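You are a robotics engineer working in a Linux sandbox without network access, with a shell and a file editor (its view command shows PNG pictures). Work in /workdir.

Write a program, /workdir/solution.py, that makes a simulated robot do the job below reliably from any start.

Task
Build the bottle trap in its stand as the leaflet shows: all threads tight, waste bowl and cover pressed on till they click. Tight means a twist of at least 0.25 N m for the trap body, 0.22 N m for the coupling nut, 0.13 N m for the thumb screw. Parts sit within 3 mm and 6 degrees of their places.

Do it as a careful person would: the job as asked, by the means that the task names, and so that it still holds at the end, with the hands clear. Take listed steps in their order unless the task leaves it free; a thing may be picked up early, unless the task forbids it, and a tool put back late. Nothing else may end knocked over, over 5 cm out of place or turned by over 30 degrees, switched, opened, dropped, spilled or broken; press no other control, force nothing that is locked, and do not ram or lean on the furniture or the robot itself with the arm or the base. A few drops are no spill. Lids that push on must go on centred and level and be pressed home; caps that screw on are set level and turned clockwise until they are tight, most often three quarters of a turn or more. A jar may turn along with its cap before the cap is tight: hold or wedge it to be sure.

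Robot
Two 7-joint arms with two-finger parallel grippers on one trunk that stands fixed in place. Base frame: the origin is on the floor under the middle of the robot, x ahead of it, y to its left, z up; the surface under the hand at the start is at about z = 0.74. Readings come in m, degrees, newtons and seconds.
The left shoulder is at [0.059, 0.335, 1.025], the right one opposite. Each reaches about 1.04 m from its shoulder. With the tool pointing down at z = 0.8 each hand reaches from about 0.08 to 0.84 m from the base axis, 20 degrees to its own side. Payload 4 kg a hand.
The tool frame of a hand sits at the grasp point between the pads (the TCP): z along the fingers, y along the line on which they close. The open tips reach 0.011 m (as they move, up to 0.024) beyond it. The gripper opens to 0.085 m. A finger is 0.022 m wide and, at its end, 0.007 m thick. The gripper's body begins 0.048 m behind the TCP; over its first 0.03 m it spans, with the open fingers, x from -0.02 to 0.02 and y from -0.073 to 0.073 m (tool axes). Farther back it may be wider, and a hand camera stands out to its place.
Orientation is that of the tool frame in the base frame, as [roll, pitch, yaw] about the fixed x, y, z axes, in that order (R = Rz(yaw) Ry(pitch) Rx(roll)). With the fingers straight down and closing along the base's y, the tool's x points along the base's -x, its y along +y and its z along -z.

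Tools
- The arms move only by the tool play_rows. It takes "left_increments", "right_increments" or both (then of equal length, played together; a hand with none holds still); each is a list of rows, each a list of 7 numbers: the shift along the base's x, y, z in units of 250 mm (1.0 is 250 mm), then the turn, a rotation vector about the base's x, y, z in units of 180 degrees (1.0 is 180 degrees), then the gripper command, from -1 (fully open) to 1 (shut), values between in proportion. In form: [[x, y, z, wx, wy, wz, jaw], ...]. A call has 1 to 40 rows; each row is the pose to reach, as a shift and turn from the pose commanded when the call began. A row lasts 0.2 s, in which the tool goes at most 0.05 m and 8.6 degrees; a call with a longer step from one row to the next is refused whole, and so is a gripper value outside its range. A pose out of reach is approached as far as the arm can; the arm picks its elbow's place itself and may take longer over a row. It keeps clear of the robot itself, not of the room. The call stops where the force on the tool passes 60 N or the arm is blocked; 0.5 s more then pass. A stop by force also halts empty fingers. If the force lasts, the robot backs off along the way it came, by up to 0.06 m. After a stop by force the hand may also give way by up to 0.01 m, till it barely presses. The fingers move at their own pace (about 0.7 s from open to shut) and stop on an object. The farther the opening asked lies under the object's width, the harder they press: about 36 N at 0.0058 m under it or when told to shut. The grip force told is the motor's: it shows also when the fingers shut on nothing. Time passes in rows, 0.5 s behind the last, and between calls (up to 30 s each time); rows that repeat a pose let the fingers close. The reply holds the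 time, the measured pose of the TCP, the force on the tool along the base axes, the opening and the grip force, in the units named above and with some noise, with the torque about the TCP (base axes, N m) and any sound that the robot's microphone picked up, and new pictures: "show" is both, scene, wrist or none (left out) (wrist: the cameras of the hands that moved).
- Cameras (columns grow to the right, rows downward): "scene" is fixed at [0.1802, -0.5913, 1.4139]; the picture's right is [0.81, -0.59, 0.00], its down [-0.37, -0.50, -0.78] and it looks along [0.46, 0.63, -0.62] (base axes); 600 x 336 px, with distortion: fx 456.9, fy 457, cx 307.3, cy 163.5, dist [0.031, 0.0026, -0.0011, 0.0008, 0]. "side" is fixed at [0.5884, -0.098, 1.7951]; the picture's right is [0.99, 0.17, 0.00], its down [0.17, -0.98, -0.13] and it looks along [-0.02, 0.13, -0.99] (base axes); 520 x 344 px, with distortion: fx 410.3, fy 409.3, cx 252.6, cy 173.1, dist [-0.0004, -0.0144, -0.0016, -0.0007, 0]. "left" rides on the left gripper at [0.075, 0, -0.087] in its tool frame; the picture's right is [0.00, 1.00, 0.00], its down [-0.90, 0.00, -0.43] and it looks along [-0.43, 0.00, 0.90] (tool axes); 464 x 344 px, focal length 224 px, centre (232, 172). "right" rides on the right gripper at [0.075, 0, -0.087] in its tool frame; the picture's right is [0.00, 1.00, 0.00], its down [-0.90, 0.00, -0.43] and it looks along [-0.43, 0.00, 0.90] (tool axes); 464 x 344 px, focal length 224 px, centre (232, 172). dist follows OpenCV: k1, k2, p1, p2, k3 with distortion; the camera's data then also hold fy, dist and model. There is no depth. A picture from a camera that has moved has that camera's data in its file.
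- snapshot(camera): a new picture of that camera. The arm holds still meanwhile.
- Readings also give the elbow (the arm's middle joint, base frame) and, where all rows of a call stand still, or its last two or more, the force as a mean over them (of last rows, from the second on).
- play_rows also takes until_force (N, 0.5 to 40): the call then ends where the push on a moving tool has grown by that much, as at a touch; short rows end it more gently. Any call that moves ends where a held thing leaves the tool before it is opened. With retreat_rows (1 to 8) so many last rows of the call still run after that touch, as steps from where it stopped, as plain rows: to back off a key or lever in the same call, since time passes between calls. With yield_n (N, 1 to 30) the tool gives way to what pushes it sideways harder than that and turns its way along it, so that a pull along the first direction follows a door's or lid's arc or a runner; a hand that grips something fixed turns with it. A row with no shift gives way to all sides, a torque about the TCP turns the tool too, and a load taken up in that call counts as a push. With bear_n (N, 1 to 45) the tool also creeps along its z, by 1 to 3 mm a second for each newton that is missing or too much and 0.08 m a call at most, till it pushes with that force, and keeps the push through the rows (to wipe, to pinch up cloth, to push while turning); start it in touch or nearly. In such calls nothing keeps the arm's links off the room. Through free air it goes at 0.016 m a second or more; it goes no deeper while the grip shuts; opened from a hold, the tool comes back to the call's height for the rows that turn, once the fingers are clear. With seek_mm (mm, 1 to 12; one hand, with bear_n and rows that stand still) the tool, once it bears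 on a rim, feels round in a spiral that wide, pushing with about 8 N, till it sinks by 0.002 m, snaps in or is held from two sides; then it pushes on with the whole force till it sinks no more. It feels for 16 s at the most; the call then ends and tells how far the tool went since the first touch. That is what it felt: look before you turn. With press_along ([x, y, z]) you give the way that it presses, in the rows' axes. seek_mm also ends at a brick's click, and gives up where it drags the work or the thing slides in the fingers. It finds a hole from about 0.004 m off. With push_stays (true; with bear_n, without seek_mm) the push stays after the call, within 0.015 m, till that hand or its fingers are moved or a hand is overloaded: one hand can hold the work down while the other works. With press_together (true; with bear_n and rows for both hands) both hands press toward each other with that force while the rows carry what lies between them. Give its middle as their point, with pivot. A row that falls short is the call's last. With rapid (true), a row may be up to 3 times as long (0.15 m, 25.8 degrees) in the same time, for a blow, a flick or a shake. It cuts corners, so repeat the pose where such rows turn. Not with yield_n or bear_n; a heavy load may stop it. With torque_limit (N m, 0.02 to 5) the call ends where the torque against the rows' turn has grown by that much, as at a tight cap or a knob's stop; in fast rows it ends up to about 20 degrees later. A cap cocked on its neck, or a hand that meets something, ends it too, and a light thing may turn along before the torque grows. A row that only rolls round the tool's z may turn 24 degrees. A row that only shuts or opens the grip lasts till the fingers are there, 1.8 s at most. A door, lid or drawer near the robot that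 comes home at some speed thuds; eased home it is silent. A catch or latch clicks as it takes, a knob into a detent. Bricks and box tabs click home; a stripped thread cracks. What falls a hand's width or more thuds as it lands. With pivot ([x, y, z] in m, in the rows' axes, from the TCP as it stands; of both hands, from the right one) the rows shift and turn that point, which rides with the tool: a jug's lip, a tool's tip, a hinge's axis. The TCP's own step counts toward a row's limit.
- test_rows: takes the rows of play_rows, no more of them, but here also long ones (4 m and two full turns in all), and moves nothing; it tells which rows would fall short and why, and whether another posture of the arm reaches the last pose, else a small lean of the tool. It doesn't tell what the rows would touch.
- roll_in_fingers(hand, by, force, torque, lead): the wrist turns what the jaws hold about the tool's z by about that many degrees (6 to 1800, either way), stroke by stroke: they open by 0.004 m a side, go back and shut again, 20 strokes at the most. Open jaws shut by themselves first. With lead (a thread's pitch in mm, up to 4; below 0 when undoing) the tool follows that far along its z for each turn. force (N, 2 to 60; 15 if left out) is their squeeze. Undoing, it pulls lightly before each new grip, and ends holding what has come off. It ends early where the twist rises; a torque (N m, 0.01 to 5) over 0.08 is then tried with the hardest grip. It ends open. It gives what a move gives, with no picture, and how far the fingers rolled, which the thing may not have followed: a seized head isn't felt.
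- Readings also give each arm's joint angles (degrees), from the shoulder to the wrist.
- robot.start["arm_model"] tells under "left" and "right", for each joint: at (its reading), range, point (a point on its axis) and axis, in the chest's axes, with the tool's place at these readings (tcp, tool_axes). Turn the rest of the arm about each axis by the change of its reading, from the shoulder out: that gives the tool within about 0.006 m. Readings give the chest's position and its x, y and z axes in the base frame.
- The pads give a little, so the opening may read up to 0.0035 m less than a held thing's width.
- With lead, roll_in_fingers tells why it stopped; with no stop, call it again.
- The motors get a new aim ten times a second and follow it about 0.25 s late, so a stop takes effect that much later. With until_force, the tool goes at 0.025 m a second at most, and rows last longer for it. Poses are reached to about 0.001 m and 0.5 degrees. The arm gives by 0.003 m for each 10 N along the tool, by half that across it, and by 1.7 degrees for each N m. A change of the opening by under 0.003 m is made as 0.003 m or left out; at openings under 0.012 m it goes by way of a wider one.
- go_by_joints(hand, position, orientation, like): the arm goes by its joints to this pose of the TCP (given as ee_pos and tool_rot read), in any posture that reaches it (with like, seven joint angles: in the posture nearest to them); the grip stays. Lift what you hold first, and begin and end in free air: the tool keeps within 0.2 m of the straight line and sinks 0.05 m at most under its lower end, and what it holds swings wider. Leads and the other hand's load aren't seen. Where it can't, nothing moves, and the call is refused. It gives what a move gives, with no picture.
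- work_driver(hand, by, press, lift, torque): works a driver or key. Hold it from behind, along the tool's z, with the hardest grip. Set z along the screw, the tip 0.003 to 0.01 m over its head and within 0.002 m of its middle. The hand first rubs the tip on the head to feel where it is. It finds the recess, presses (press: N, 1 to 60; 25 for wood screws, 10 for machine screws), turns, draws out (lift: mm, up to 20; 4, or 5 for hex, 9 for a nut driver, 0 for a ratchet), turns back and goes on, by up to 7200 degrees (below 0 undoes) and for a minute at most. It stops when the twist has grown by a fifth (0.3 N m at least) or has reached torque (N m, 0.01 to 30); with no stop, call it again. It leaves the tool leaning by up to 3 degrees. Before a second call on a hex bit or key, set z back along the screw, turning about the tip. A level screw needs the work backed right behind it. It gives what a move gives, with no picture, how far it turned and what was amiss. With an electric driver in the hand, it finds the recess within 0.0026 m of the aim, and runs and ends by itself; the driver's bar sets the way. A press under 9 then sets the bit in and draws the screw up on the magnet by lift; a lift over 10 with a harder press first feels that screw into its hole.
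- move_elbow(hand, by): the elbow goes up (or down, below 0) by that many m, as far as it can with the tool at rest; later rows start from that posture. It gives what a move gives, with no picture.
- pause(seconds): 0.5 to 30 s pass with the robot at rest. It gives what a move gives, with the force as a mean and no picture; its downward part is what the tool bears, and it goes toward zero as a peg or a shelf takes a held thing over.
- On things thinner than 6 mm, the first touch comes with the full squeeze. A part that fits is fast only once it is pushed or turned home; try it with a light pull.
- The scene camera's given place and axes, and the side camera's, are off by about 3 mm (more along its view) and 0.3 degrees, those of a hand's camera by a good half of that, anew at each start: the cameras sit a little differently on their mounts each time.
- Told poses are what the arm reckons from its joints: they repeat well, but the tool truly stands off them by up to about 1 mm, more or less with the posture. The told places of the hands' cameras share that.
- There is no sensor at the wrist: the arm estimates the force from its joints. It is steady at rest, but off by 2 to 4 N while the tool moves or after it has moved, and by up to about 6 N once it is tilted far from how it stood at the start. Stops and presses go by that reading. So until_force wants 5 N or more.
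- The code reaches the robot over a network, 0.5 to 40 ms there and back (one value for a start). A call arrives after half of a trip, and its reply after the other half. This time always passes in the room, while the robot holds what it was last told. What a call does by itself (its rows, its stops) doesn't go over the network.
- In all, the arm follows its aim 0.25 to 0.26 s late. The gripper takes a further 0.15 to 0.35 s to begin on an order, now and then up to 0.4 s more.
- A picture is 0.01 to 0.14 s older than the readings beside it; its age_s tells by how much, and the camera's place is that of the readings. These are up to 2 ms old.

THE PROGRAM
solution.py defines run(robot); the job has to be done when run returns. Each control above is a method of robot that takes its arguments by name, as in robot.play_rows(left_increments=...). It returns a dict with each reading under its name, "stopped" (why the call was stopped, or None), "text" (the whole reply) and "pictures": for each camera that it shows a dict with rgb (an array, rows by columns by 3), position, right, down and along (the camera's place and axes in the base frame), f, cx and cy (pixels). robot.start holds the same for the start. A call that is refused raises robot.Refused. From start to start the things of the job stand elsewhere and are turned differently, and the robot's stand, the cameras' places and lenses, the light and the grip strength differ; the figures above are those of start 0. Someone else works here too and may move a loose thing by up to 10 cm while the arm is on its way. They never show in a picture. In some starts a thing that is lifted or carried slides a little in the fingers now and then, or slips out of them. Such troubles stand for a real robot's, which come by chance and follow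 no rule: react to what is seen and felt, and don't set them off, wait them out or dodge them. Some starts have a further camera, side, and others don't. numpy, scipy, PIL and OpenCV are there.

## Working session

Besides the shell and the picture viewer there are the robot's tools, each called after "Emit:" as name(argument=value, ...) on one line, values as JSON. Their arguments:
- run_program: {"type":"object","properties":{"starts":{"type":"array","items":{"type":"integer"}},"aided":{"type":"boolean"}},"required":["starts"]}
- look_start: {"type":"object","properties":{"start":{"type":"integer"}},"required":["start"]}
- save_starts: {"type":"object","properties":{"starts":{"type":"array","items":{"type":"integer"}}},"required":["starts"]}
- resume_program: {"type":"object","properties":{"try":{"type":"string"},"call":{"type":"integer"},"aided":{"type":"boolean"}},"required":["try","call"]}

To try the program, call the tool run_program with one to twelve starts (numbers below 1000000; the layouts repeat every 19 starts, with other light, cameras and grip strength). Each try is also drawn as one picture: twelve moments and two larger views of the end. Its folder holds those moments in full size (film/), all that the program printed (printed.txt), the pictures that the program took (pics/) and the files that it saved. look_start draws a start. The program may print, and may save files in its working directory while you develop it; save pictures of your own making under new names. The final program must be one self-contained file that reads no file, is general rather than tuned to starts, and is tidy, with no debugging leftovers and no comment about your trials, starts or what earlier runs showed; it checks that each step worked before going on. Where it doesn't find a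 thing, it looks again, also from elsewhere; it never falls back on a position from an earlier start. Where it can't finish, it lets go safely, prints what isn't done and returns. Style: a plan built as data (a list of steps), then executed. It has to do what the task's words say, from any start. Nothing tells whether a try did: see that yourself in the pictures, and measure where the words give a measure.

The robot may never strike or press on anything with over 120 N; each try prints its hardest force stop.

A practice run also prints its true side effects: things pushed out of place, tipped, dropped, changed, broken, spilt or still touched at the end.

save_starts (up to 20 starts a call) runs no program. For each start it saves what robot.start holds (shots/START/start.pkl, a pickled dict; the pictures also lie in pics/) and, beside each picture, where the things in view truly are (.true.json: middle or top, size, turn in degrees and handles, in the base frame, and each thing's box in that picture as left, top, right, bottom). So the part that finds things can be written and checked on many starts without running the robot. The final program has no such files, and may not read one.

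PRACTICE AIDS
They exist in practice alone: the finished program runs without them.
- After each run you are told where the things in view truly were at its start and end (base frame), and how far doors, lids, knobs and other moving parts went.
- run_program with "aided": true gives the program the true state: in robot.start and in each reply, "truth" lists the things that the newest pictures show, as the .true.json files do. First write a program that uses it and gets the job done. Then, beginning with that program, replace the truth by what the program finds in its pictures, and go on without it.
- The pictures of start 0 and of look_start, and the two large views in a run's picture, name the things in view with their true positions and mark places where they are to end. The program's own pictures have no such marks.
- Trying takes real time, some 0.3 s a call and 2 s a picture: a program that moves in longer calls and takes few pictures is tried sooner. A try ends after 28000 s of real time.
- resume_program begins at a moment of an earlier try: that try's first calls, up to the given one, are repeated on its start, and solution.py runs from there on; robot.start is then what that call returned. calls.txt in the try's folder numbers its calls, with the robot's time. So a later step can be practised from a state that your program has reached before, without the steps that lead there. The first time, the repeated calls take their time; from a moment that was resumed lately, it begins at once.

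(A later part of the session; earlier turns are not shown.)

```bash
cd /workdir; cat src/b_parts.py src/f_arm.py src/i_plan.py
```

```text
# ---------------------------------------------------------------- the kit (lengths in mm)

def tube(inner, outer, height, foot=0.0):
    return [(inner, foot), (outer, foot), (outer, foot + height), (inner, foot + height)]


def turned(*outline):
    return Shape(Solid(outline))


def rails(x, y):
    return [Box((x - 34, y + side * 12 - 3.3, 0), (x + 34, y + side * 12 + 3.3, 7)) for side in (-1, 1)]


@dataclass(frozen=True, eq=False)
class Item:
    """A piece of the kit. Its frame has the origin under its foot and z along its axis."""

    name: str
    colour: str
    shape: Shape
    width: float = 0.0       # across the place where it is gripped
    grip: float = 0.0        # of the finger tips above its foot
    foot_grip: float = 0.0   # the same, when it stands on its head and is taken by its foot
    seat: float = 0.0        # of its foot above the board, once it is home
    proud: float = 0.0       # how far above the seat it rests before it is screwed or pressed home
    period: float = 0.0      # degrees after which it looks the same again; 0 if it is round
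    soft: bool = False       # a rubber ring, which is fitted by its wall

    @property
    def height(self):
        return self.shape.cloud[:, 2].max()

    @property
    def is_ring(self):
        return bool(self.height < 10 * MM)

    def span(self, height, reach):
        """Its greatest width within some reach of a height, in mm."""
        points = self.shape.solids[0].surface(2 * MM)
        return round(2 * np.hypot(*points[np.abs(points[:, 2] - height) <= reach, :2].T).max(initial=0) / MM, 1)

    @cached_property
    def rests(self):
        """The ways it can lie on a level surface: upright, on a side, upside down; a ring also on its rails."""
        if self.is_ring:
            return [shift(z=RAIL_HEIGHT), np.eye(4)]
        side = self.shape.settled(EY)
        sides = [side] if abs(side[2, 2]) < 0.99 else []
        if self.period == 360:
            sides += [side @ frame(turn(EZ, -roll)) for roll in (102, 204)]
        return [np.eye(4), *sides, self.shape.settled(EZ)]


TABLE_HEIGHT, BOARD_THICKNESS, RAIL_HEIGHT = 0.74, 16 * MM, 7 * MM
BOARD_HALF_SIZE = np.array([145, 360]) * MM
SCREW_PEG = shift(5 * MM, -220 * MM)
FIXTURES = Shape(*rails(95, 130), *rails(-85, 220), *rails(-85, 305), *rails(5, -130), *rails(95, -130),
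                 Solid(tube(0, 12, 22), pose=shift(5 * MM, 220 * MM)), Solid(tube(3.4, 9, 15), pose=SCREW_PEG))
BOARD = Item("parts board", "board", Shape(Box((-145, -360, -16), (145, 360, 0)), *FIXTURES.solids), period=360)
STAND = Item("stand", "wood", Shape(Box((-70, -80, 0), (70, 80, 20)),
                                    Solid(tube(25.8, 36, 14, 20), 6, frame(turn(EZ, 90)))), period=180)

CUP = Item("trap cup", "white", Shape(
    Solid([(0, 15.4), (29.6, 15.4), (29.6, 40.6), (26.1, 40.6), (26.1, 58), (23.3, 58), (23.3, 19), (0, 19)]),
    Solid(tube(0, 25.2, 15.4), 6, frame(turn(EZ, 90)))), width=52, grip=44, foot_grip=28, seat=20, period=60)
SIEVE = Item("hair sieve", "teal", turned((0, 0), (22.5, 0), (22.5, 49), (19.4, 49), (19.4, 2), (0, 2)),
             width=44.8, grip=40.5, foot_grip=15, seat=39)
SEAL = Item("cup seal", "black", Shape(Hoop(26.6, 30, 5)), grip=1.5, seat=60.4, soft=True)
BODY = Item("trap body", "white", Shape(
    Solid([(27, 0), (29.7, 0), (29.7, 62.5), (27.4, 64.5), (20.9, 64.5), (20.9, 76), (16.6, 76), (16.6, 60), (27, 60)]),
    Solid(tube(13, 16, 42.5, 27), pose=frame(turn(EY, 90), (0, 0, 43 * MM)))),
    width=42, grip=66, foot_grip=20, seat=65, proud=6, period=360)
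PIPE = Item("dip pipe", "grey", turned((13.3, 0), (15.8, 0), (15.8, 71.6), (19.3, 71.6), (19.3, 74.6), (15.8, 74.6),
                                       (15.8, 127), (13.3, 127)), width=32, grip=98, foot_grip=25, seat=69.4)
WASHER = Item("pipe washer", "red", Shape(Hoop(16.5, 20.5, 7)), grip=2.7, seat=144, soft=True)
SLIP_RING = Item("slip ring", "blue", Shape(Hoop(16.6, 20.5, 5)), width=40.8, grip=0.5, seat=151)
NUT = Item("coupling nut", "white", turned((22.2, 0), (25.3, 0), (25.3, 29), (17.2, 29), (17.2, 26.2), (22.2, 26.2)),
           width=50.8, grip=13, foot_grip=15, seat=131, proud=6)
BOWL = Item("waste bowl", "white", turned(
    (16.3, 0), (20, 0), (20, 19.2), (25.7, 19.2), (25.7, 36.7), (29.9, 36.7), (29.9, 40.5), (24.2, 40.5), (24.2, 48),
    (22.1, 48), (22.1, 22), (6.5, 22), (6.5, 29.5), (3.3, 29.5), (3.3, 18), (16.3, 18)),
    width=48.4, grip=41.5, foot_grip=15, seat=178, proud=1.2)
GASKET = Item("waste gasket", "orange", Shape(Hoop(24.9, 30, 5)), grip=1.7, seat=218.4, soft=True)
FIBRE_WASHER = Item("fibre washer", "yellow", Shape(Hoop(24.7, 30, 4)), width=59.6, grip=0.5, seat=223.2)
STRAINER = Item("waste strainer", "steel", turned(
    (3.7, 0), (21.3, 0), (21.3, 16.1), (29.7, 16.1), (29.7, 18.5), (19.1, 18.5), (19.1, 2.2), (3.7, 2.2)),
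    width=59.2, grip=12, foot_grip=11, seat=211.2)
SCREW = Item("thumb screw", "brass", turned((0, 0), (2.7, 0), (2.7, 13.2), (8.8, 13.2), (8.8, 43), (0, 43)),
             width=17.6, grip=30, foot_grip=22, seat=202, proud=6)
COVER = Item("waste cover", "steel", turned(
    (9.3, 0), (13.8, 0), (13.8, 11.2), (29, 11.2), (29, 15.7), (25.9, 18.8), (0, 18.8), (0, 11.2), (9.3, 11.2)),
    width=57.6, grip=9, foot_grip=9, seat=233.6, proud=1.6)
PARTS = (CUP, SIEVE, SEAL, BODY, PIPE, WASHER, SLIP_RING, NUT, BOWL, GASKET, FIBRE_WASHER, STRAINER, SCREW, COVER)
# ---------------------------------------------------------------- arms

class Trouble(Exception):
    """Something did not go as planned; the step may be tried again."""


class Arm:
    """One arm: its readings, a model of its reach with the elbow up, and its moves."""

    ROLL_LIMIT, BEND_RANGE = 150.0, (28.0, 112.0)

    def __init__(self, robot, side):
        self.robot, self.side = robot, side
        start, model = robot.start, robot.start["arm_model"][side]
        chest = frame(np.transpose(start["chest axes"]), start["chest position"])
        joints = apply(chest, [model["point"][i] for i in (1, 3, 5)] + [model["tcp"]])
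        self.shoulder, self.outward = joints[0], np.sign(joints[0][1])
        self.upper, self.fore, self.hand = np.linalg.norm(np.diff(joints, axis=0), axis=1)
        self.longest = self.upper + self.fore - 8 * MM
        self.roll_sign = np.sign(np.dot(model["axis"][6], model["tool_axes"][2]))
        self.correction, self.mount, self.tint = np.zeros(3), np.eye(4), None
        self.held, self.in_hand, self.held_width, self.clicked = None, None, 0.0, False
        self.read(start)
        self.aim, self.opening = self.pose, FULL_OPENING

    def read(self, reply):
        value = {key[len(self.side) + 1:]: np.array(v) for key, v in reply.items() if key.startswith(self.side)}
        rot = Rotation.from_euler("xyz", value["tool_rot"], degrees=True).as_matrix()
        self.pose = frame(rot, value["ee_pos"] + self.correction)
        self.force, self.torque, self.joints = value["force"], value["ft_torque"], value["joint angles"]
        self.width, self.elbow = float(value["width"]), value["elbow"]
        heard = " ".join(line for line in reply.get("text", "").splitlines() if line.startswith("heard"))
        self.clicked |= "snap" in heard or "click" in heard
        self.reply = reply

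    def correct(self, offset):
        """Takes it that the hand truly stands this far from where it was thought to."""
        self.correction = self.correction + offset
        self.pose, self.aim = shift(*offset) @ self.pose, shift(*offset) @ self.aim

    def rest(self):
        self.read(self.robot.pause(seconds=0.5))

    def look(self):
        self.rest()
        picture = self.robot.snapshot(camera=self.side)["pictures"][self.side]
        picture = {**picture, "position": picture["position"] + self.correction}
        return View(picture, self.pose, self.width, self.mount, self.tint)

    @property
    def load(self):
        """The pose of the held part."""
        return self.pose @ self.in_hand

    def cloud(self):
        """Points on the hand and on what it holds, in the tool's frame."""
        held = [apply(self.in_hand, self.held.shape.cloud[::3])] if self.held else []
        return np.concatenate([hand_cloud(self.held_width if self.held else self.opening), *held])

    def posture(self, pose):
        """Distance from shoulder to wrist, and the wrist's bend and roll, at this pose or at each of a stack."""
        span = pose[..., :3, 3] - self.hand * pose[..., :3, 2] - self.shoulder
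        stretch, along = np.linalg.norm(span, axis=-1, keepdims=True), unit(span)
        foot = np.clip((self.upper ** 2 - self.fore ** 2 + stretch ** 2) / (2 * stretch), -self.upper, self.upper)
        forearm = span - foot * along - np.sqrt(self.upper ** 2 - foot ** 2) * unit(EZ - along[..., 2:] * along)
        x, y, z = np.einsum("...i,...ij->j...", forearm, pose[..., :3, :3])
        return np.linalg.norm(span, axis=-1), np.degrees(np.arctan2(np.hypot(x, y), z)), -np.degrees(np.arctan2(y, x))

    def effort(self, pose):
        """How awkward the pose, or each of a stack, is for this arm; infinite if it is out of reach."""
        stretch, bend, roll = self.posture(pose)
        reached = ((0.36 < stretch) & (stretch <= self.longest) & (abs(roll) < self.ROLL_LIMIT)
                   & (self.BEND_RANGE[0] < bend) & (bend < self.BEND_RANGE[1]))
        strain = (roll / 120) ** 4 + 3 * stretch + 12 * np.maximum(stretch - self.longest + 0.05, 0)
        return strain + np.where(reached, 0, np.inf)

    def rolled(self, pose, roll):
        """The pose, brought within reach and with the wrist rolled this far from its middle."""
        pose = self.leaned(pose)
        return pose @ frame(turn(EZ, roll - self.posture(pose)[2]))

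    def leaned(self, pose):
        """The pose, leaned away from the shoulder by as little as brings it within reach."""
        hinge = unit(np.cross(pose[:3, 2], pose[:3, 3] - self.shoulder))
        for _ in range(40):
            stretch, bend, _ = self.posture(pose)
            excess = max(np.degrees((stretch - self.longest) / self.hand), (bend - self.BEND_RANGE[1]) / 2 - 1)
            if excess <= 0:
                break
            pose = turned_about(pose, pose[:3, 3], turn(hinge, excess + 0.02))
        return pose

    def rows(self, start, poses):
        jaw, spin = 1 - 2 * self.opening / FULL_OPENING, np.zeros(3)
        for pose in poses:
            short = rotation_vector(pose[:3, :3] @ start[:3, :3].T)
            spin = min(short, short - 360 * unit(short), key=lambda option: np.linalg.norm(option - spin))
            yield [*((pose[:3, 3] - start[:3, 3]) / 0.25).tolist(), *(spin / 180).tolist(), float(jaw)]

    def play(self, poses, **options):
        """Goes through the poses, one a row; returns why it stopped early, or None."""
        for first in range(0, len(poses), 36):
            batch = poses[first:first + 36]
            self.read(self.robot.play_rows(**{self.side + "_increments": list(self.rows(self.aim, batch))}, **options))
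            stopped = self.reply["stopped"]
            self.aim = self.pose if stopped else batch[-1]
            if stopped and "left the tool" in stopped and self.held:
                raise Trouble(f"the {self.held.name} has left the fingers")
            if stopped:
                return stopped
        return None

    def follow(self, poses):
        """Goes through the poses in free air and checks that the hand arrives with what it holds."""
        while poses:
            poses = self.line(self.aim, poses[0], 0.049) + poses[1:]
            batch, poses = poses[:15], poses[15:]
            stopped = self.play(batch)
            if stopped and "left the tool" in stopped:
                nearest = np.argmin([np.dot(gap(self.pose, pose), (200, 1)) for pose in batch])
                poses = batch[nearest:] + poses
                continue
            distance, angle = gap(self.pose, self.aim)
            if distance > 1.5 * MM or angle > 1:
                self.aim = self.pose
            if stopped or distance > 10 * MM or angle > 3:
                raise Trouble(f"the {self.side} hand did not arrive ({stopped or 'it fell short'})")
            if len(batch) > 4:
                self.raise_elbow()

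    def raise_elbow(self):
        """Rolling the wrist swings the elbow aside; this brings it back up."""
        along = unit(self.pose[:3, 3] - self.hand * self.pose[:3, 2] - self.shoulder)
        if angle_between(np.cross(along, self.elbow - self.shoulder), np.cross(along, EZ)) > 18:
            self.read(self.robot.move_elbow(hand=self.side, by=0.25))

    def ease_wrist(self):
        """Rolls the wrist back if it has come up to its stop."""
        if abs(self.joints[6]) > self.ROLL_LIMIT + 20:
            self.roll(-45 * np.sign(self.roll_sign * self.joints[6]), 8)

    def unwind(self):
        """Turns a shoulder or a wrist back that has spun round on the way; the hand has to be in free air."""
        if abs(self.joints[0]) > 110 or self.joints[5] < 0:
            angles = Rotation.from_matrix(self.aim[:3, :3]).as_euler("xyz", degrees=True)
            like = [0, 20, 0, 90, 0, 70, float(self.roll_sign * self.posture(self.aim)[2])]
            self.read(self.robot.go_by_joints(hand=self.side, position=(self.aim[:3, 3] - self.correction).tolist(),
                                              orientation=angles.tolist(), like=like))
            self.aim = self.pose

    def line(self, start, end, step=0.04):
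        distance, angle = gap(start, end)
        count = int(np.ceil(max(distance / step, angle / 8, 1)))
        return [blend(start, end, (i + 1) / count) for i in range(count)]

    def swing(self, start, end):
        """A straight path on which the wrist rolls the way that keeps it off its stop."""
        now = self.roll_sign * self.joints[6]
        first, last = now + wrap(self.posture(start)[2] - now), self.posture(end)[2]
        level = start.copy()
        level[:3, 3] = end[:3, 3]
        hinge = np.cross(start[:3, 2], end[:3, 2])
        level[:3, :3] = turn(unit(hinge), angle_between(start[:3, 2], end[:3, 2])) @ start[:3, :3]
        count, path = int(max(gap(start, level)[0] / 0.04, (gap(start, level)[1] + abs(last - first)) / 7.5)) + 1, []
        for share in np.arange(1, count) / count:
            pose = self.leaned(blend(start, level, share))
            path.append(pose @ frame(turn(EZ, first + share * (last - first) - self.posture(pose)[2])))
        return [pose for a, b in zip([start] + path, path + [end]) for pose in self.line(a, b, 0.048)]

    def move(self, goal, step=0.04):
        self.follow(self.line(self.aim, goal, step))

    def settle(self, goal):
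        """Goes to a pose near by and corrects what is left by the readings."""
        self.move(goal)
        tried = 0.0
        for _ in range(6):
            distance, angle = gap(self.pose, goal)
            tried += distance / 2
            if distance < 0.35 * MM and angle < 0.25 or tried > 4 * MM:
                break
            self.aim = blend(goal, self.pose, 0.5)
            self.play([goal])

    def feel(self, goal, force=7.0, step=2.5 * MM):
        """Goes slowly toward the goal; returns whether it met something on the way."""
        stopped = self.play(self.line(self.aim, goal, step), until_force=force)
        if stopped and "left the tool" in stopped:
            return self.feel(goal, force, step)
        return bool(stopped)

    def roll(self, degrees, step, **options):
        """Rolls the tool round its own axis; returns why it stopped early, or None."""
        angles = np.linspace(0, degrees, int(np.ceil(abs(degrees) / step)) + 1)[1:]
        return self.play([self.aim @ frame(turn(EZ, angle)) for angle in angles], **options)

    def rise(self, height, step=0.04):
        self.move(self.leaned(shift(z=height) @ self.aim), step)

    def set_opening(self, opening):
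        self.opening = float(np.clip(opening, 0, FULL_OPENING))
        return self.play([self.aim])

    def grip(self, item, width):
        self.set_opening(0)
        self.held_width = width
        if abs(self.width - width) > 4 * MM:
            raise Trouble(f"the fingers missed the {item.name}")

    def holds(self):
        return self.held is not None and abs(self.width - self.held_width) < 4.5 * MM
# ---------------------------------------------------------------- the plan

@dataclass(frozen=True)
class Step:
    """One step of the leaflet (lengths in mm)."""

    skill: object
    part: Item
    guide: Item = None       # the piece on which the part is lined up
    rim: float = 0.0         # height above the board of what the part has to pass
    ledge: float = 0.0       # and of the ledge round its hole, where that lies deeper
    early: float = 0.0       # how far above its seat the fingers let go of it
    lead: float = 0.0        # of the thread
    torque: float = 0.0      # N m from which the thread is tight
    push: float = 0.0        # N to bear down with


PLAN = [
    Step(Builder.place, CUP, guide=STAND, rim=34),
    Step(Builder.place, SIEVE, guide=CUP, rim=78),
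    Step(Builder.place, SEAL, guide=CUP, rim=88),
    Step(Builder.place, BODY, guide=CUP, rim=88),
    Step(Builder.screw, BODY, lead=2, torque=0.25, push=24),
    Step(Builder.place, PIPE, guide=BODY, rim=141),
    Step(Builder.place, WASHER, guide=PIPE, rim=196),
    Step(Builder.place, SLIP_RING, guide=PIPE, rim=196),
    Step(Builder.place, NUT, guide=PIPE, rim=196),
    Step(Builder.screw, NUT, lead=2, torque=0.22, push=22),
    Step(Builder.place, BOWL, guide=PIPE, rim=196),
    Step(Builder.press, BOWL, push=35),
    Step(Builder.place, GASKET, guide=BOWL, rim=226),
    Step(Builder.place, FIBRE_WASHER, guide=BOWL, rim=226),
    Step(Builder.place, STRAINER, guide=BOWL, rim=227, early=4.5),
    Step(Builder.place, SCREW, guide=STRAINER, rim=230, ledge=213.4),
    Step(Builder.wring, SCREW, lead=1, torque=0.13),
    Step(Builder.place, COVER, guide=SCREW, rim=245),
    Step(Builder.press, COVER, push=35),
]
ATTEMPTS = 14


def persist(robot, action, recover=lambda trouble: None):
    """Does something, recovering from troubles and trying again; returns the last trouble if it never works."""
    trouble, attempts = None, ATTEMPTS
    while attempts > 0:
        try:
            if trouble:
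                recover(trouble)
            action()
            return None
        except (Trouble, robot.Refused, ValueError) as error:
            trouble = error.with_traceback(None)
            attempts -= ATTEMPTS / 2 if isinstance(error, Lost) else 1
    return trouble


def run(robot):
    builder, todo = Builder(robot), list(PLAN)
    trouble = persist(robot, builder.survey)
    while todo and not trouble:
        step = todo[0]
        trouble = persist(robot, partial(step.skill, builder, step), partial(builder.recover, step))
        todo = todo if trouble else todo[1:]
    if builder.scene:
        persist(robot, builder.clear_hands)
    if trouble:
        left = ", ".join(f"{step.skill.__name__} the {step.part.name}" for step in todo)
        print(f"Stopped: {trouble}. Not done: {left}")
    else:
        print("The bottle trap is built.")
```

```bash
cd /workdir; sed -n 1,270p src/g_job.py
```

```text
# ---------------------------------------------------------------- handling

FITTING_PITCHES = (0, 3, -3, 6, -6, 9, -9, 13, -13, 18, -18, 25, -25)
RAISING_PITCHES = (40, -40, 50, -50, 60, -60, 70, -70)
CARRYING_PITCHES = (90, -90, 75, -75, 105, -105, 60, -60, 120, -120, 45, -45)
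CAMERA_DIP = -0.5        # the camera's side of the hand may not point down more than this beside the tower
SPINS = np.arange(0, 360, 15)
# how a held part may have slid, in mm: along the pads, across them, and down
SLIDES = np.array(list(itertools.product(range(-6, 7), (-1.5, 0, 1.5), range(-4, 15))))
SLIDE_DOUBTS = 0.004 * (np.sum(SLIDES[:, :2] ** 2, 1) + np.abs(SLIDES[:, 2]) + np.minimum(SLIDES[:, 2], 0) ** 2)
NUDGES = [np.eye(4)] + [shift(*size * MM * turn(EZ, side)[:, 0]) for size, step in ((1, 90), (2, 45))
                        for side in range(0, 360, step)]
SHOVE = 45 * MM
KEY_NUDGES = [frame(turn(EZ, spin)) for spin in (3, -3, 7, -7)]


class TowerMoved(Trouble):
    """The stand is not where it was last seen."""


class Lost(Trouble):
    """A search of the whole table has not turned a part up."""


@dataclass(frozen=True)
class Way:
    """How a part can be taken to a goal, and how awkward that is."""

    cost: float
    hand: Arm
    grasp: Grasp
    goal: np.ndarray


class Handler:
    """Both arms and what they know: looking, travelling, picking up and putting down."""

    def __init__(self, robot):
        self.hands = [Arm(robot, side) for side in ("left", "right")]
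        self.scene, self.last_seen, self.used_grips = None, {}, []

    # -- getting about

    def above(self, hand, pose, relief, ceiling):
        """The pose, moved up or down so that the hand and its load just pass over everything."""
        for _ in range(2):
            points = apply(pose, hand.cloud())
            pose = hand.leaned(shift(z=max(ceiling - points[:, 2].min(), relief.lack(points))) @ pose)
        return pose

    def travel(self, hand, goal, down=True):
        """Goes up, across to above the goal and, unless told not to, straight to it."""
        relief, ceiling = self.scene.relief(), self.scene.top() + 20 * MM
        start, end = (self.above(hand, pose, relief, ceiling) for pose in (hand.aim, goal))
        start = start if start[2, 3] > hand.aim[2, 3] else hand.aim
        end = end if end[2, 3] > goal[2, 3] or not down else hand.leaned(goal)
        path = [max(pose, self.above(hand, pose, relief, ceiling), key=lambda option: option[2, 3])
                for pose in hand.swing(start, end)]
        path = [hand.aim, start, *path] + [hand.leaned(goal)] * down
        hand.follow([pose for a, b in zip(path, path[1:]) if max(gap(a, b)) > 1e-4 for pose in hand.line(a, b, 0.048)])

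    def park(self, hand):
        spot = np.array([0.43, 0.54 * hand.outward, 1.09])
        if np.linalg.norm(hand.aim[:3, 3] - spot) > 0.02:
            self.travel(hand, hand.rolled(frame(DOWN, spot), np.clip(hand.posture(hand.aim)[2], -100, 100)))
        hand.unwind()

    def other(self, hand):
        return self.hands[hand is self.hands[0]]

    # -- looking

    def look_round(self, hand, point):
        """Takes pictures to four sides from high above a point."""
        self.park(self.other(hand))
        pose = frame(DOWN, (point[0], point[1], max(self.scene.board[2, 3] + 0.21, self.scene.top() + 0.04)))
        views = []
        for roll in np.array([135, 45, -45, -135]) * np.copysign(1, hand.posture(hand.aim)[2]):
            self.travel(hand, hand.rolled(pose, roll))
            views.append(hand.look())
        return views

    def find_board(self):
        """Finds the board and the stand from high up; returns each hand's pictures."""
        views = {hand: [] for hand in self.hands}
        level = TABLE_HEIGHT + BOARD_THICKNESS
        for x, y, yaw in ((0.54, 0.2, 0), (0.46, 0.28, 25), (0.6, 0.2, 180)):
            for hand in self.hands:
                goal = frame(tool_rotation(yaw * hand.outward), (x, y * hand.outward, level + 0.36))
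                hand.follow(hand.swing(hand.aim, hand.leaned(goal)))
                views[hand].append(hand.look())
            seen = sum(views.values(), [])
            board_score, board = find_slab(BOARD, seen, ground_grid((0.6, 0, level), (0.4, 0.6), 5 * MM))
            stand_score, stand = find_slab(STAND, seen, ground_grid(board[:3, 3], (0.25, 0.4), 4 * MM))
            if board_score > 0.3 and stand_score > 0.5:
                board[2, 3] = stand[2, 3] = level
                self.scene = Scene(board, stand)
                self.scene.poses[PIPE] = stand
                return views
        raise Trouble("the board and the stand are not to be seen")

    def survey(self):
        """Finds everything, and on the way how each camera sits and how high each hand truly is."""
        views, found = self.find_board(), {}
        for hand in self.hands:
            views[hand] += self.look_round(hand, self.scene.board[:3, 3] + 0.19 * hand.outward * EY)
            hand.tint = np.median([view.tint for view in views[hand]], 0)
            landmarks = [(FIXTURES, self.scene.board), (STAND.shape, self.scene.stand)]
            hand.mount = hand.mount @ rough_mount(views[hand], landmarks)
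            for _ in range(2):
                hand.mount, landmarks = calibrate(views[hand], landmarks, hand.mount)
            found[hand] = [pose for _, pose in landmarks]
        board, stand = (blend(*pair, 0.5) for pair in zip(*found.values()))
        for hand in self.hands:
            offset = (stand - found[hand][1])[:3, 3] * (1, 1, 0)
            hand.correct(offset)
            for view in views[hand]:
                view.move(offset)
        self.scene, seen = Scene(board, stand), sum(views.values(), [])
        missing = self.scene.search(PARTS, seen, margin=0.12, afar=False)
        self.scene.map_backdrop(seen)
        if missing:
            self.search(missing)
        for hand in self.hands[::-1]:
            self.feel_board(hand, views[hand][-1])

    def feel_board(self, hand, view):
        """Touches a bare spot of the board, which tells the height of the finger tips."""
        hand.opening = 0.03
        relief, level = self.scene.relief(), self.scene.board[2, 3] + tip_reach(hand.opening)
        spots = self.spots(self.scene.board[:3, 3] + 0.15 * hand.outward * EY)
        poses = (frame(tool_rotation(yaw), (*spot[:2], level + MM)) for spot in spots for yaw in (90, -90, 0, 180))
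        pose = next((pose for pose in poses
                     if hand.effort(pose) < 3 and relief.room(apply(pose, hand.cloud())) > 10 * MM), None)
        if pose is None:
            raise Trouble("there is no bare spot on the board")
        self.park(self.other(hand))
        self.travel(hand, shift(z=0.02) @ pose)
        if not hand.feel(shift(z=-0.015) @ pose, 6, 1.5 * MM) or abs(hand.pose[2, 3] - level) > 8 * MM:
            raise Trouble("the board is not where it was seen")
        error = hand.pose[2, 3] - level
        hand.correct(-error * EZ)
        hand.mount = inverse(view.told) @ shift(z=error) @ view.told @ hand.mount
        hand.rise(0.03)

    def search(self, items):
        """Looks for parts: round where they were last, then over the whole board and beside it."""
        middle = self.scene.board[:3, 3]
        self.last_seen.update({item: self.scene.poses[item] for item in items if item in self.scene.poses})
        points = [self.last_seen[item][:3, 3] for item in items if item in self.last_seen][:1]
        points += [middle + (x, y * side, 0) for x, y in ((0, 0.19), (0.06, 0.33)) for side in (1, -1)]
        views = []
        for point in points:
            views += self.look_round(min(self.hands, key=lambda hand: np.linalg.norm(hand.shoulder - point)), point)
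            items = self.scene.search(items, views, bar=0.55 if point is points[-1] else 0.7)
            if not items:
                return
        raise Lost("not to be seen: " + ", ".join(item.name for item in items))

    def confirm(self, view, item, neighbours=True):
        """Checks that the part, and those round it, are still where they were, as far as a new picture shows them."""
        scene, lost = self.scene, []
        for part, pose in scene.poses.items():
            near = neighbours and part not in scene.built and np.linalg.norm((pose - scene.poses[item])[:3, 3]) < 0.2
            others = scene.others(part)
            if (near or part is item) and view.shown(part, pose, others) > (0.3 if part is item else 0.8):
                slack = (6, 6, 0.5, 0.3, 0.3, 0.3 if part is CUP else 3)
                score, found = track(part, pose, [view], others, 6 * MM, slack)
                if score < 0.62 * scene.scores[part]:
                    lost.append(part)
                elif part is item:
                    scene.poses[item] = found
        if lost:
            self.search(lost)
            for part in lost:
                scene.scores[part] *= 0.85 if gap(scene.poses[part], self.last_seen[part])[0] < 4 * MM else 1
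            raise Trouble("moved: " + ", ".join(part.name for part in lost))

    # -- choosing a grip

    def spots(self, near):
        """Points all over the board, the nearest first."""
        spots = apply(self.scene.board, ground_grid((0, 0, 0), BOARD_HALF_SIZE - 0.035, 0.0275).reshape(-1, 3))
        return sorted(spots, key=lambda spot: np.linalg.norm(spot - near))

    def ring_grasps(self, ring, pose, anyhow):
        """Ways to hold the ring at this pose: for fitting it, or just anyhow."""
        slopes = [(spin, angle_between(pose[:3, :3] @ turn(EZ, spin)[:, 1], EZ) - 90) for spin in SPINS]
        if anyhow:
            return [replace(wall_pinch(ring, ring.height / 2 - depth * MM, spin, pitch, side, slope + lean),
                            cost=0.05 * abs(pitch) + 0.05 * abs(lean) + 0.03 * abs(slope) - 0.7 * depth)
                    for spin, slope in slopes for side in (1, -1) for depth in (1.5, 4)
                    for pitch, lean in itertools.product((0, 20, -20, 40, -40), (0, 20, -20))]
        slopes = [(spin, abs(slope)) for spin, slope in slopes if abs(slope) < 22]
        if ring.soft:
            grip = max(ring.grip - 0.6 * sum(part is ring for part, _, _ in self.used_grips), 0.7) * MM
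            return [replace(wall_pinch(ring, grip, spin, pitch, side), cost=0.4 * abs(pitch) + 0.1 * slope)
                    for pitch in FITTING_PITCHES[:9] for spin, slope in slopes for side in (1, -1)]
        to_rails = heading(pose[:3, 1]) - heading(self.scene.board[:3, 0])
        return [replace(clasp(ring.width * MM, ring.grip * MM, spin, pitch),
                        cost=0.15 * abs(pitch) + 0.1 * slope + 6 * (abs(wrap(to_rails + spin, 180)) > 38))
                for pitch in FITTING_PITCHES for spin, slope in slopes]

    def grasps(self, item, pose, anyhow=False):
        """Ways to hold the part at this pose with the fingers closing on the level: for fitting it, or just anyhow."""
        if item.is_ring:
            return self.ring_grasps(item, pose, anyhow)
        width, grip = item.width * MM, item.grip * MM
        down = heading(-pose[2, :3]) if pose[2, 2] < 0.999 else 0
        spins = [spin for spin in down + SPINS if abs(pose[2, :3] @ turn(EZ, spin)[:, 1]) < 0.1]
        pitches = FITTING_PITCHES + (35, -35, 45, -45) * anyhow
        if pose[2, 2] < -0.9:
            width, flipped = item.span(0, item.foot_grip * MM) * MM, frame(turn(EY, 180))
            return [Grasp(flipped @ clasp(width, -item.foot_grip * MM, -spin, pitch).tool, width, 0.3 * abs(pitch))
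                    for pitch in (pitches if anyhow else pitches[:7]) for spin in spins]
        grasps = [replace(clasp(width, grip, spin, pitch), cost=0.15 * abs(pitch))
                  for pitch in pitches for spin in spins if is_upright(pose)]
        if pose[2, 2] > 0.97 or not (anyhow or item in (BODY, SCREW)):
            return grasps

        def depth_below(height):
            point = apply(pose, EZ * height)
            return point[2] - (self.scene.top(item) if self.scene.on_tower(pose) else self.scene.floor(point)) - 2 * MM

        holds = [(width, grip - item.proud * MM, 0), (width, grip, 0.5)]
        if anyhow:
            holds += [(item.span(middle, 12 * MM) * MM, middle - PAD_HALF_WIDTH, 20 * abs(middle - item.height / 2))
                      for middle in np.arange(0, item.height + 2 * MM, 4 * MM)
                      if item.span(middle, 12 * MM) < item.span(middle, 5 * MM) + 1]
        for width, height, cost in holds:
            deepest = depth_below(height + PAD_HALF_WIDTH)
            grasps += [replace(clasp(width, height, down + 180 * (pitch < 0), pitch, deepest),
                               cost=cost + 0.03 * abs(abs(pitch) - (90 if anyhow else 45)))
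                       for pitch in (CARRYING_PITCHES if anyhow else RAISING_PITCHES)]
        if anyhow and abs(pose[2, 2]) < 0.4 and item.height + JAW_ROOM < FULL_OPENING:
            ways = itertools.product((0, 8, -8, 20, -20, 40, -40), (3, -0.5), (0, 3.5, -3.5, 7, -7), (1, -1))
            grasps += [replace(end_pinch(item.height, down + lean, past_axis * MM, aside * MM, side),
                               cost=3 + 0.03 * abs(lean) - 0.3 * past_axis + 0.1 * abs(aside))
                       for lean, past_axis, aside, side in ways]
        return grasps

    def choose(self, item, pose, goals, lift=0.0, anyhow=False):
        """The handiest way to take the part from the pose to one of the goals and the lift above it, or None."""
        scene = self.scene
        at_part, at_goal = (scene.relief(item, *scene.built * (scene.on_tower(place) and is_upright(place)))
                            for place in (pose, goals[0]))

        def crowding(relief, place, grasp):
            room = relief.room(apply(place @ grasp.tool, hand_cloud(grasp.opening)))
            if room < 3 * MM:
                return 9.0 if room and item in scene.fallen else np.inf
            return 0.25 * (relief.MARGINS[0] - room) / MM

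        def repeats(hand, grasp):
            return sum(part is item and user is hand and gap(used.tool, grasp.tool)[1] < 20
                       for part, user, used in self.used_grips)

        def snags(grasp):
            fingers = apply(grasp.tool, hand_cloud(grasp.width + JAW_ROOM / 2))
            fingers = fingers[np.linalg.norm(fingers - item.shape.middle, axis=1) < item.shape.reach + 0.02]
            return any(item.shape.contains(fingers + height * place[2, :3]).any()
                       for height in np.arange(0, item.height, 6 * MM) for place in (pose, goals[0]))

        grasps = [grasp for grasp in self.grasps(item, pose, anyhow)
                  if grasp.tool[2, 0] > CAMERA_DIP or not scene.on_tower(goals[0])]
        tools, ends = np.reshape([grasp.tool for grasp in grasps], (-1, 4, 4)), np.array([goals, shift(z=lift) @ goals])
        options = [(grasp.cost + effort + repeats(hand, grasp), hand, grasp)
                   for hand in self.hands for grasp, effort in zip(grasps, hand.effort(pose @ tools))]
        best, least = None, np.inf
        for cost, hand, grasp in sorted(options, key=lambda option: option[0]):
```

```bash
cd /workdir; sed -n 270,507p src/g_job.py
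```

```text
        for cost, hand, grasp in sorted(options, key=lambda option: option[0]):
            if cost >= least:
                break
            efforts = hand.effort(ends @ grasp.tool).max(0)
            efforts += scene.on_tower(goals[0]) * np.maximum((ends[0] @ grasp.tool)[:, 0, 0], 0)
            cost += crowding(at_part, pose, grasp) if cost + efforts.min() < least else 0
            if cost + efforts.min() >= least or snags(grasp):
                continue
            for index in np.argsort(efforts)[:40]:
                total = cost + efforts[index]
                total += crowding(at_goal, goals[index], grasp) if total < least else 0
                if total < least:
                    best, least = Way(total, hand, grasp, goals[index]), total
        return best

    # -- picking up and putting down

    def pick(self, item, way):
        """Goes to the part, looks again, grips it and lifts it."""
        scene, hand, grasp = self.scene, way.hand, way.grasp
        self.used_grips.append((item, hand, grasp))
        self.park(self.other(hand))
        hand.opening = grasp.opening
        self.travel(hand, scene.poses[item] @ grasp.tool, down=False)
        self.confirm(hand.look(), item)
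        tool = scene.poses[item] @ grasp.tool
        hover = apply(scene.poses[item], item.shape.cloud)[:, 2].max() + 20 * MM - apply(tool, hand.cloud())[:, 2].min()
        hand.move(hand.leaned(shift(z=hover) @ tool))
        self.confirm(hand.look(), item, neighbours=False)
        tool = scene.poses[item] @ grasp.tool
        hand.settle(hand.leaned(shift(z=hover - 15 * MM) @ tool))
        if hand.feel(tool, step=4 * MM) and hand.pose[2, 3] > tool[2, 3] + MM:
            self.withdraw(hand)
            if not scene.on_tower(scene.poses[item]):
                self.search([item])
            raise Trouble(f"the fingers met something beside the {item.name}")
        hand.settle(tool)
        self.last_seen[item] = scene.poses.pop(item)
        hand.grip(item, grasp.width)
        in_hand = inverse(hand.pose) @ self.last_seen[item]
        middle = EZ * apply(grasp.tool, EZ * tip_reach(grasp.width))[2]
        in_hand[1, 3] += apply(inverse(grasp.tool), middle)[1] - apply(in_hand, middle)[1]
        hand.held, hand.in_hand = item, in_hand
        hand.rise(0.03, 0.01)

    def check_held(self, hand, view):
        """Measures how the part sits in the fingers."""
        item = hand.held
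        if not hand.holds():
            raise Trouble(f"the {item.name} has left the fingers")
        pose, axes = view.tool @ hand.in_hand, view.tool[:3, :3]
        tips = apply(view.tool, EZ * tip_reach(hand.width))
        slides = SLIDES @ [unit(np.cross(axes[:, 1], EZ)), axes[:, 1], -EZ] * MM
        unseen = np.abs(unit(slides) @ unit(tips - view.eye)) > 0.9
        slack = (1, 1, 0.7, 3 if item.soft else 0.3, 0.4, 0.5)
        firm = fit(item.shape, pose, [view], slack, radius=3, axes=axes, centre=tips)
        finds = [(max(agreement(item, firm, [view])[0], CONVINCING) + 0.03, firm)]
        for tilt in (0,) if item is SCREW else (0, 4, -4, 8, -8) if item.soft else (0, 4, -4, 9, -9, 16, -16):
            tilted = turned_about(pose, tips, turn(axes[:, 0 if item.soft else 1], tilt))
            best = np.argmax(agreement(item, tilted, [view], (), slides) - SLIDE_DOUBTS - unseen)
            slid = fit(item.shape, shift(*slides[best]) @ tilted, [view], slack, radius=3, axes=axes, centre=tips)
            doubt = SLIDE_DOUBTS[best] + (0.003 if item.soft else 0.008) * abs(tilt)
            finds.append((agreement(item, slid, [view])[0] - doubt, slid))
        pose = max(finds, key=lambda find: find[0])[1]
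        hand.in_hand = inverse(view.tool) @ (keyed(pose, [view]) if item is CUP else pose)

    def withdraw(self, hand):
        """Opens the fingers a little and lifts them clear."""
        if hand.force[2] > 4:
            hand.play([shift(z=0.3 * MM) @ hand.pose])
        if hand.opening < hand.width - MM or hand.width < MM:
            hand.set_opening(hand.width + JAW_ROOM)
        lack = self.scene.relief().lack(apply(hand.aim, hand.cloud()))
        if lack > 0:
            hand.rise(lack + 10 * MM, 0.02)

    def let_go(self, hand, pose=None):
        """Opens the fingers and lifts them over the part, which stays at the pose."""
        self.scene.poses[hand.held] = self.last_seen[hand.held] = hand.load if pose is None else pose
        hand.held = None
        self.withdraw(hand)

    def put_down(self, hand, goal):
        """Sets the held part down at the goal."""
        self.travel(hand, goal @ inverse(hand.in_hand), down=False)
        self.check_held(hand, hand.look())
        tool = goal @ inverse(hand.in_hand)
        hand.move(hand.leaned(shift(z=12 * MM) @ tool))
        hand.feel(shift(z=-4 * MM) @ tool, 6, 1.5 * MM)
        self.let_go(hand, goal)

    def put_away(self, hand):
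        """Finds a place for the held part and sets it down there, the way up that it came."""
        item, relief, cloud = hand.held, self.scene.relief(), hand_cloud(hand.held_width + JAW_ROOM)

        def cost(place):
            tool = place @ inverse(hand.in_hand)
            return hand.effort(tool) - relief.room(apply(tool, cloud)) / MM

        near = self.scene.board[:3, 3] + 0.2 * hand.outward * EY
        self.put_down(hand, min(itertools.islice(self.free_places(item, self.last_seen[item], near), 150), key=cost))

    def free_places(self, item, pose, near):
        """Poses on the board at which the part has room when it is this way up, the nearest to a point first."""
        relief, rest = self.scene.relief(item), frame(pose[:3, :3])
        rest = shift(*-apply(rest, item.shape.middle)[:2], -apply(rest, item.shape.cloud)[:, 2].min()) @ rest
        for spot in self.spots(near):
            for spin in SPINS[::2]:
                place = frame(turn(EZ, spin), spot) @ rest
                points = apply(place, item.shape.samples)
                if relief.room(points + 2 * MM * EZ) > 10 * MM and self.scene.floor(points).min() > spot[2] - MM:
                    yield place

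    def relocate(self, item, drawback, upright=False):
        """Carries a part to a free place with a small drawback, or stands it up there; returns whether it could."""
        pose = self.scene.poses[item]
        if not self.choose(item, pose, [pose], anyhow=True):
            return False
        places = self.free_places(item, np.eye(4) if upright else pose, pose[:3, 3])
        places = ((drawback(place), place) for place in places)
        places = sorted(itertools.islice((pair for pair in places if pair[0] < np.inf), 80), key=lambda pair: pair[0])
        finger_room = shift(z=12 * MM * (upright and item.is_ring))
        for first in range(0, len(places), 10):
            way = self.choose(item, pose, [finger_room @ place for _, place in places[first:first + 10]], anyhow=True)
            if way:
                self.pick(item, way)
                self.put_down(way.hand, way.goal)
                self.search([item])
                return True
        return False

    def shove(self, item):
        """Pushes a part toward free room with the shut fingers, a ring also from within; returns whether it could."""
        scene, fist, options = self.scene, hand_cloud(0.0), []
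        if scene.on_tower(scene.poses[item]):
            return False
        points = apply(scene.poses[item], item.shape.cloud)
        with_it, without_it, middle = scene.relief(), scene.relief(item), points.mean(0)
        for along in (turn(EZ, spin)[:, 0] for spin in SPINS):
            goal = middle + SHOVE * along
            off_the_edge = scene.floor(goal + 0.02 * along) < scene.board[2, 3] - MM and along[0] < 0.3
            blocked = not all(without_it.room(points + share * SHOVE * along + 0.01 * EZ) for share in (0.5, 1))
            if off_the_edge or blocked:
                continue
            spread = (points - middle) @ along
            leads = [spread.min() - 18 * MM] + [spread.max() - 20 * MM] * item.is_ring
            ways = itertools.product(leads, (0.3, 0.55, 0.8), SPINS[::3], (0, 20, -20, 40, -40))
            for lead, share, yaw, pitch in ways:
                height = points[:, 2].min() + share * np.ptp(points[:, 2])
                tips = (*(middle + lead * along)[:2], height + PAD_HALF_WIDTH * np.sin(np.radians(abs(pitch))))
                start = frame(tool_rotation(yaw, pitch), tips) @ shift(z=-tip_reach(0.0))
                path = np.array([shift(*length * along) @ start for length in np.linspace(0, SHOVE + 10 * MM, 4)])
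                cost = 3 * share + 0.03 * abs(pitch) - 60 * np.linalg.norm((goal - scene.stand[:3, 3])[:2])
                options += [(cost + hand.effort(path).max(), hand, path) for hand in self.hands]
        for cost, hand, path in sorted(options, key=lambda option: option[0]):
            if (cost < np.inf and with_it.room(apply(path[0], fist))
                    and all(without_it.room(apply(pose, fist)) for pose in path)):
                self.park(self.other(hand))
                hand.opening = 0.0
                self.travel(hand, shift(z=np.ptp(points[:, 2]) + 0.02) @ path[0])
                if not hand.feel(path[0], step=4 * MM):
                    hand.feel(path[-1], 12, 4 * MM)
                hand.move(blend(hand.pose, path[0], 0.2))
                hand.rise(item.shape.reach * 2)
                self.search([item])
                return True
        return False

    def turn_over(self, item):
        """Lifts an upturned part by its foot and sets it down with the other hand; returns whether it could."""
        way = self.choose(item, self.scene.poses[item], [self.scene.poses[item]])
        if way:
            self.pick(item, way)
            self.pass_on(way.hand, self.other(way.hand), item.width * MM, clasp(item.width * MM, item.grip * MM).tool)
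            self.last_seen[item] = np.eye(4)
            self.park(self.other(way.hand))
            self.put_away(self.other(way.hand))
            self.scene.fallen.discard(item)
            self.search([item])
        return bool(way)

    def pass_on(self, giver, taker, width, grasp):
        """Holds a part out to the other hand, which takes it from the far end with its fingers crosswise."""
        item, height = giver.held, max(1.1, self.scene.top() + 0.13)
        self.travel(giver, frame(tool_rotation(90 * giver.outward, -90), (0.47, 0.02 * giver.outward, height)))
        self.check_held(giver, giver.look())
        tool = min((giver.load @ frame(turn(EZ, heading(giver.in_hand[0, :3]) + side)) @ grasp for side in (90, -90)),
                   key=lambda tool: taker.effort(tool) - tool[0, 0])
        taker.opening = min(width + 2 * JAW_ROOM, FULL_OPENING)
        self.travel(taker, tool @ shift(z=-0.1))
        taker.settle(tool @ shift(z=-0.04))
        taker.feel(tool, step=4 * MM)
        taker.grip(item, width)
        taker.held, taker.in_hand, giver.held = item, inverse(taker.pose) @ giver.load, None
        giver.set_opening(giver.width + 2 * JAW_ROOM)
        giver.move(giver.aim @ shift(z=-0.1))
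        self.park(giver)

    def gauge(self, hand, place, ledge):
        """Touches the ledge beside a hole with the held part, which tells how far it sticks out of the fingers."""
        tool = shift(z=ledge - place[2, 3]) @ place @ shift(x=6 * MM) @ inverse(hand.in_hand)
        hand.settle(hand.leaned(shift(z=15 * MM) @ tool))
        if not hand.feel(shift(z=-14 * MM) @ tool, 6, 1.5 * MM):
            raise Trouble(f"the {hand.held.name} does not reach down as far as it should")
        hand.in_hand = hand.in_hand @ shift(z=ledge - hand.load[2, 3])
        hand.rise(3 * MM)

    def lower(self, hand, place, rim, nudges, press_on):
        """Lowers the held part by feel, with each nudge in turn; returns whether it got to its place."""
        home = place[2, 3] + min(15 * MM, (rim - place[2, 3]) / 2)
        for nudge in nudges:
            tool = place @ nudge @ inverse(hand.in_hand)
            hand.settle(hand.leaned(shift(z=rim + 2.5 * MM - place[2, 3]) @ tool))
            hand.feel(shift(z=-press_on) @ tool, step=2 * MM)
            if hand.load[2, 3] < home:
                return True
            hand.rise(rim + 3 * MM - hand.load[2, 3], 0.01)
        return False

    def line_up(self, hand, goal, rim, find_base):
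        """Looks at the held part and at the rim from beside it, then brings the part over the rim."""
        def hover(base):
            return shift(z=rim + 8 * MM - (base @ goal)[2, 3]) @ base @ goal @ inverse(hand.in_hand)

        over = hover(find_base())
        aside = shift(*(-55 * MM * unit(over[:3, 0] * (1, 1, 0)))) @ over
        lack = max(self.scene.relief(*self.scene.built).lack(apply(aside, hand.cloud())), 10 * MM)
        if gap(hand.aim, over)[0] < 0.02:
            hand.move(hand.leaned(shift(z=lack) @ over))
            hand.move(hand.leaned(shift(z=lack) @ aside))
        else:
            self.travel(hand, shift(z=lack) @ aside)
        view = hand.look()
        self.check_held(hand, view)
        base = find_base([view], [(hand.held.shape, view.tool @ hand.in_hand)])
        hand.move(hand.leaned(shift(z=lack) @ hover(base)))
        hand.move(hand.leaned(hover(base)))
        return base @ goal
```

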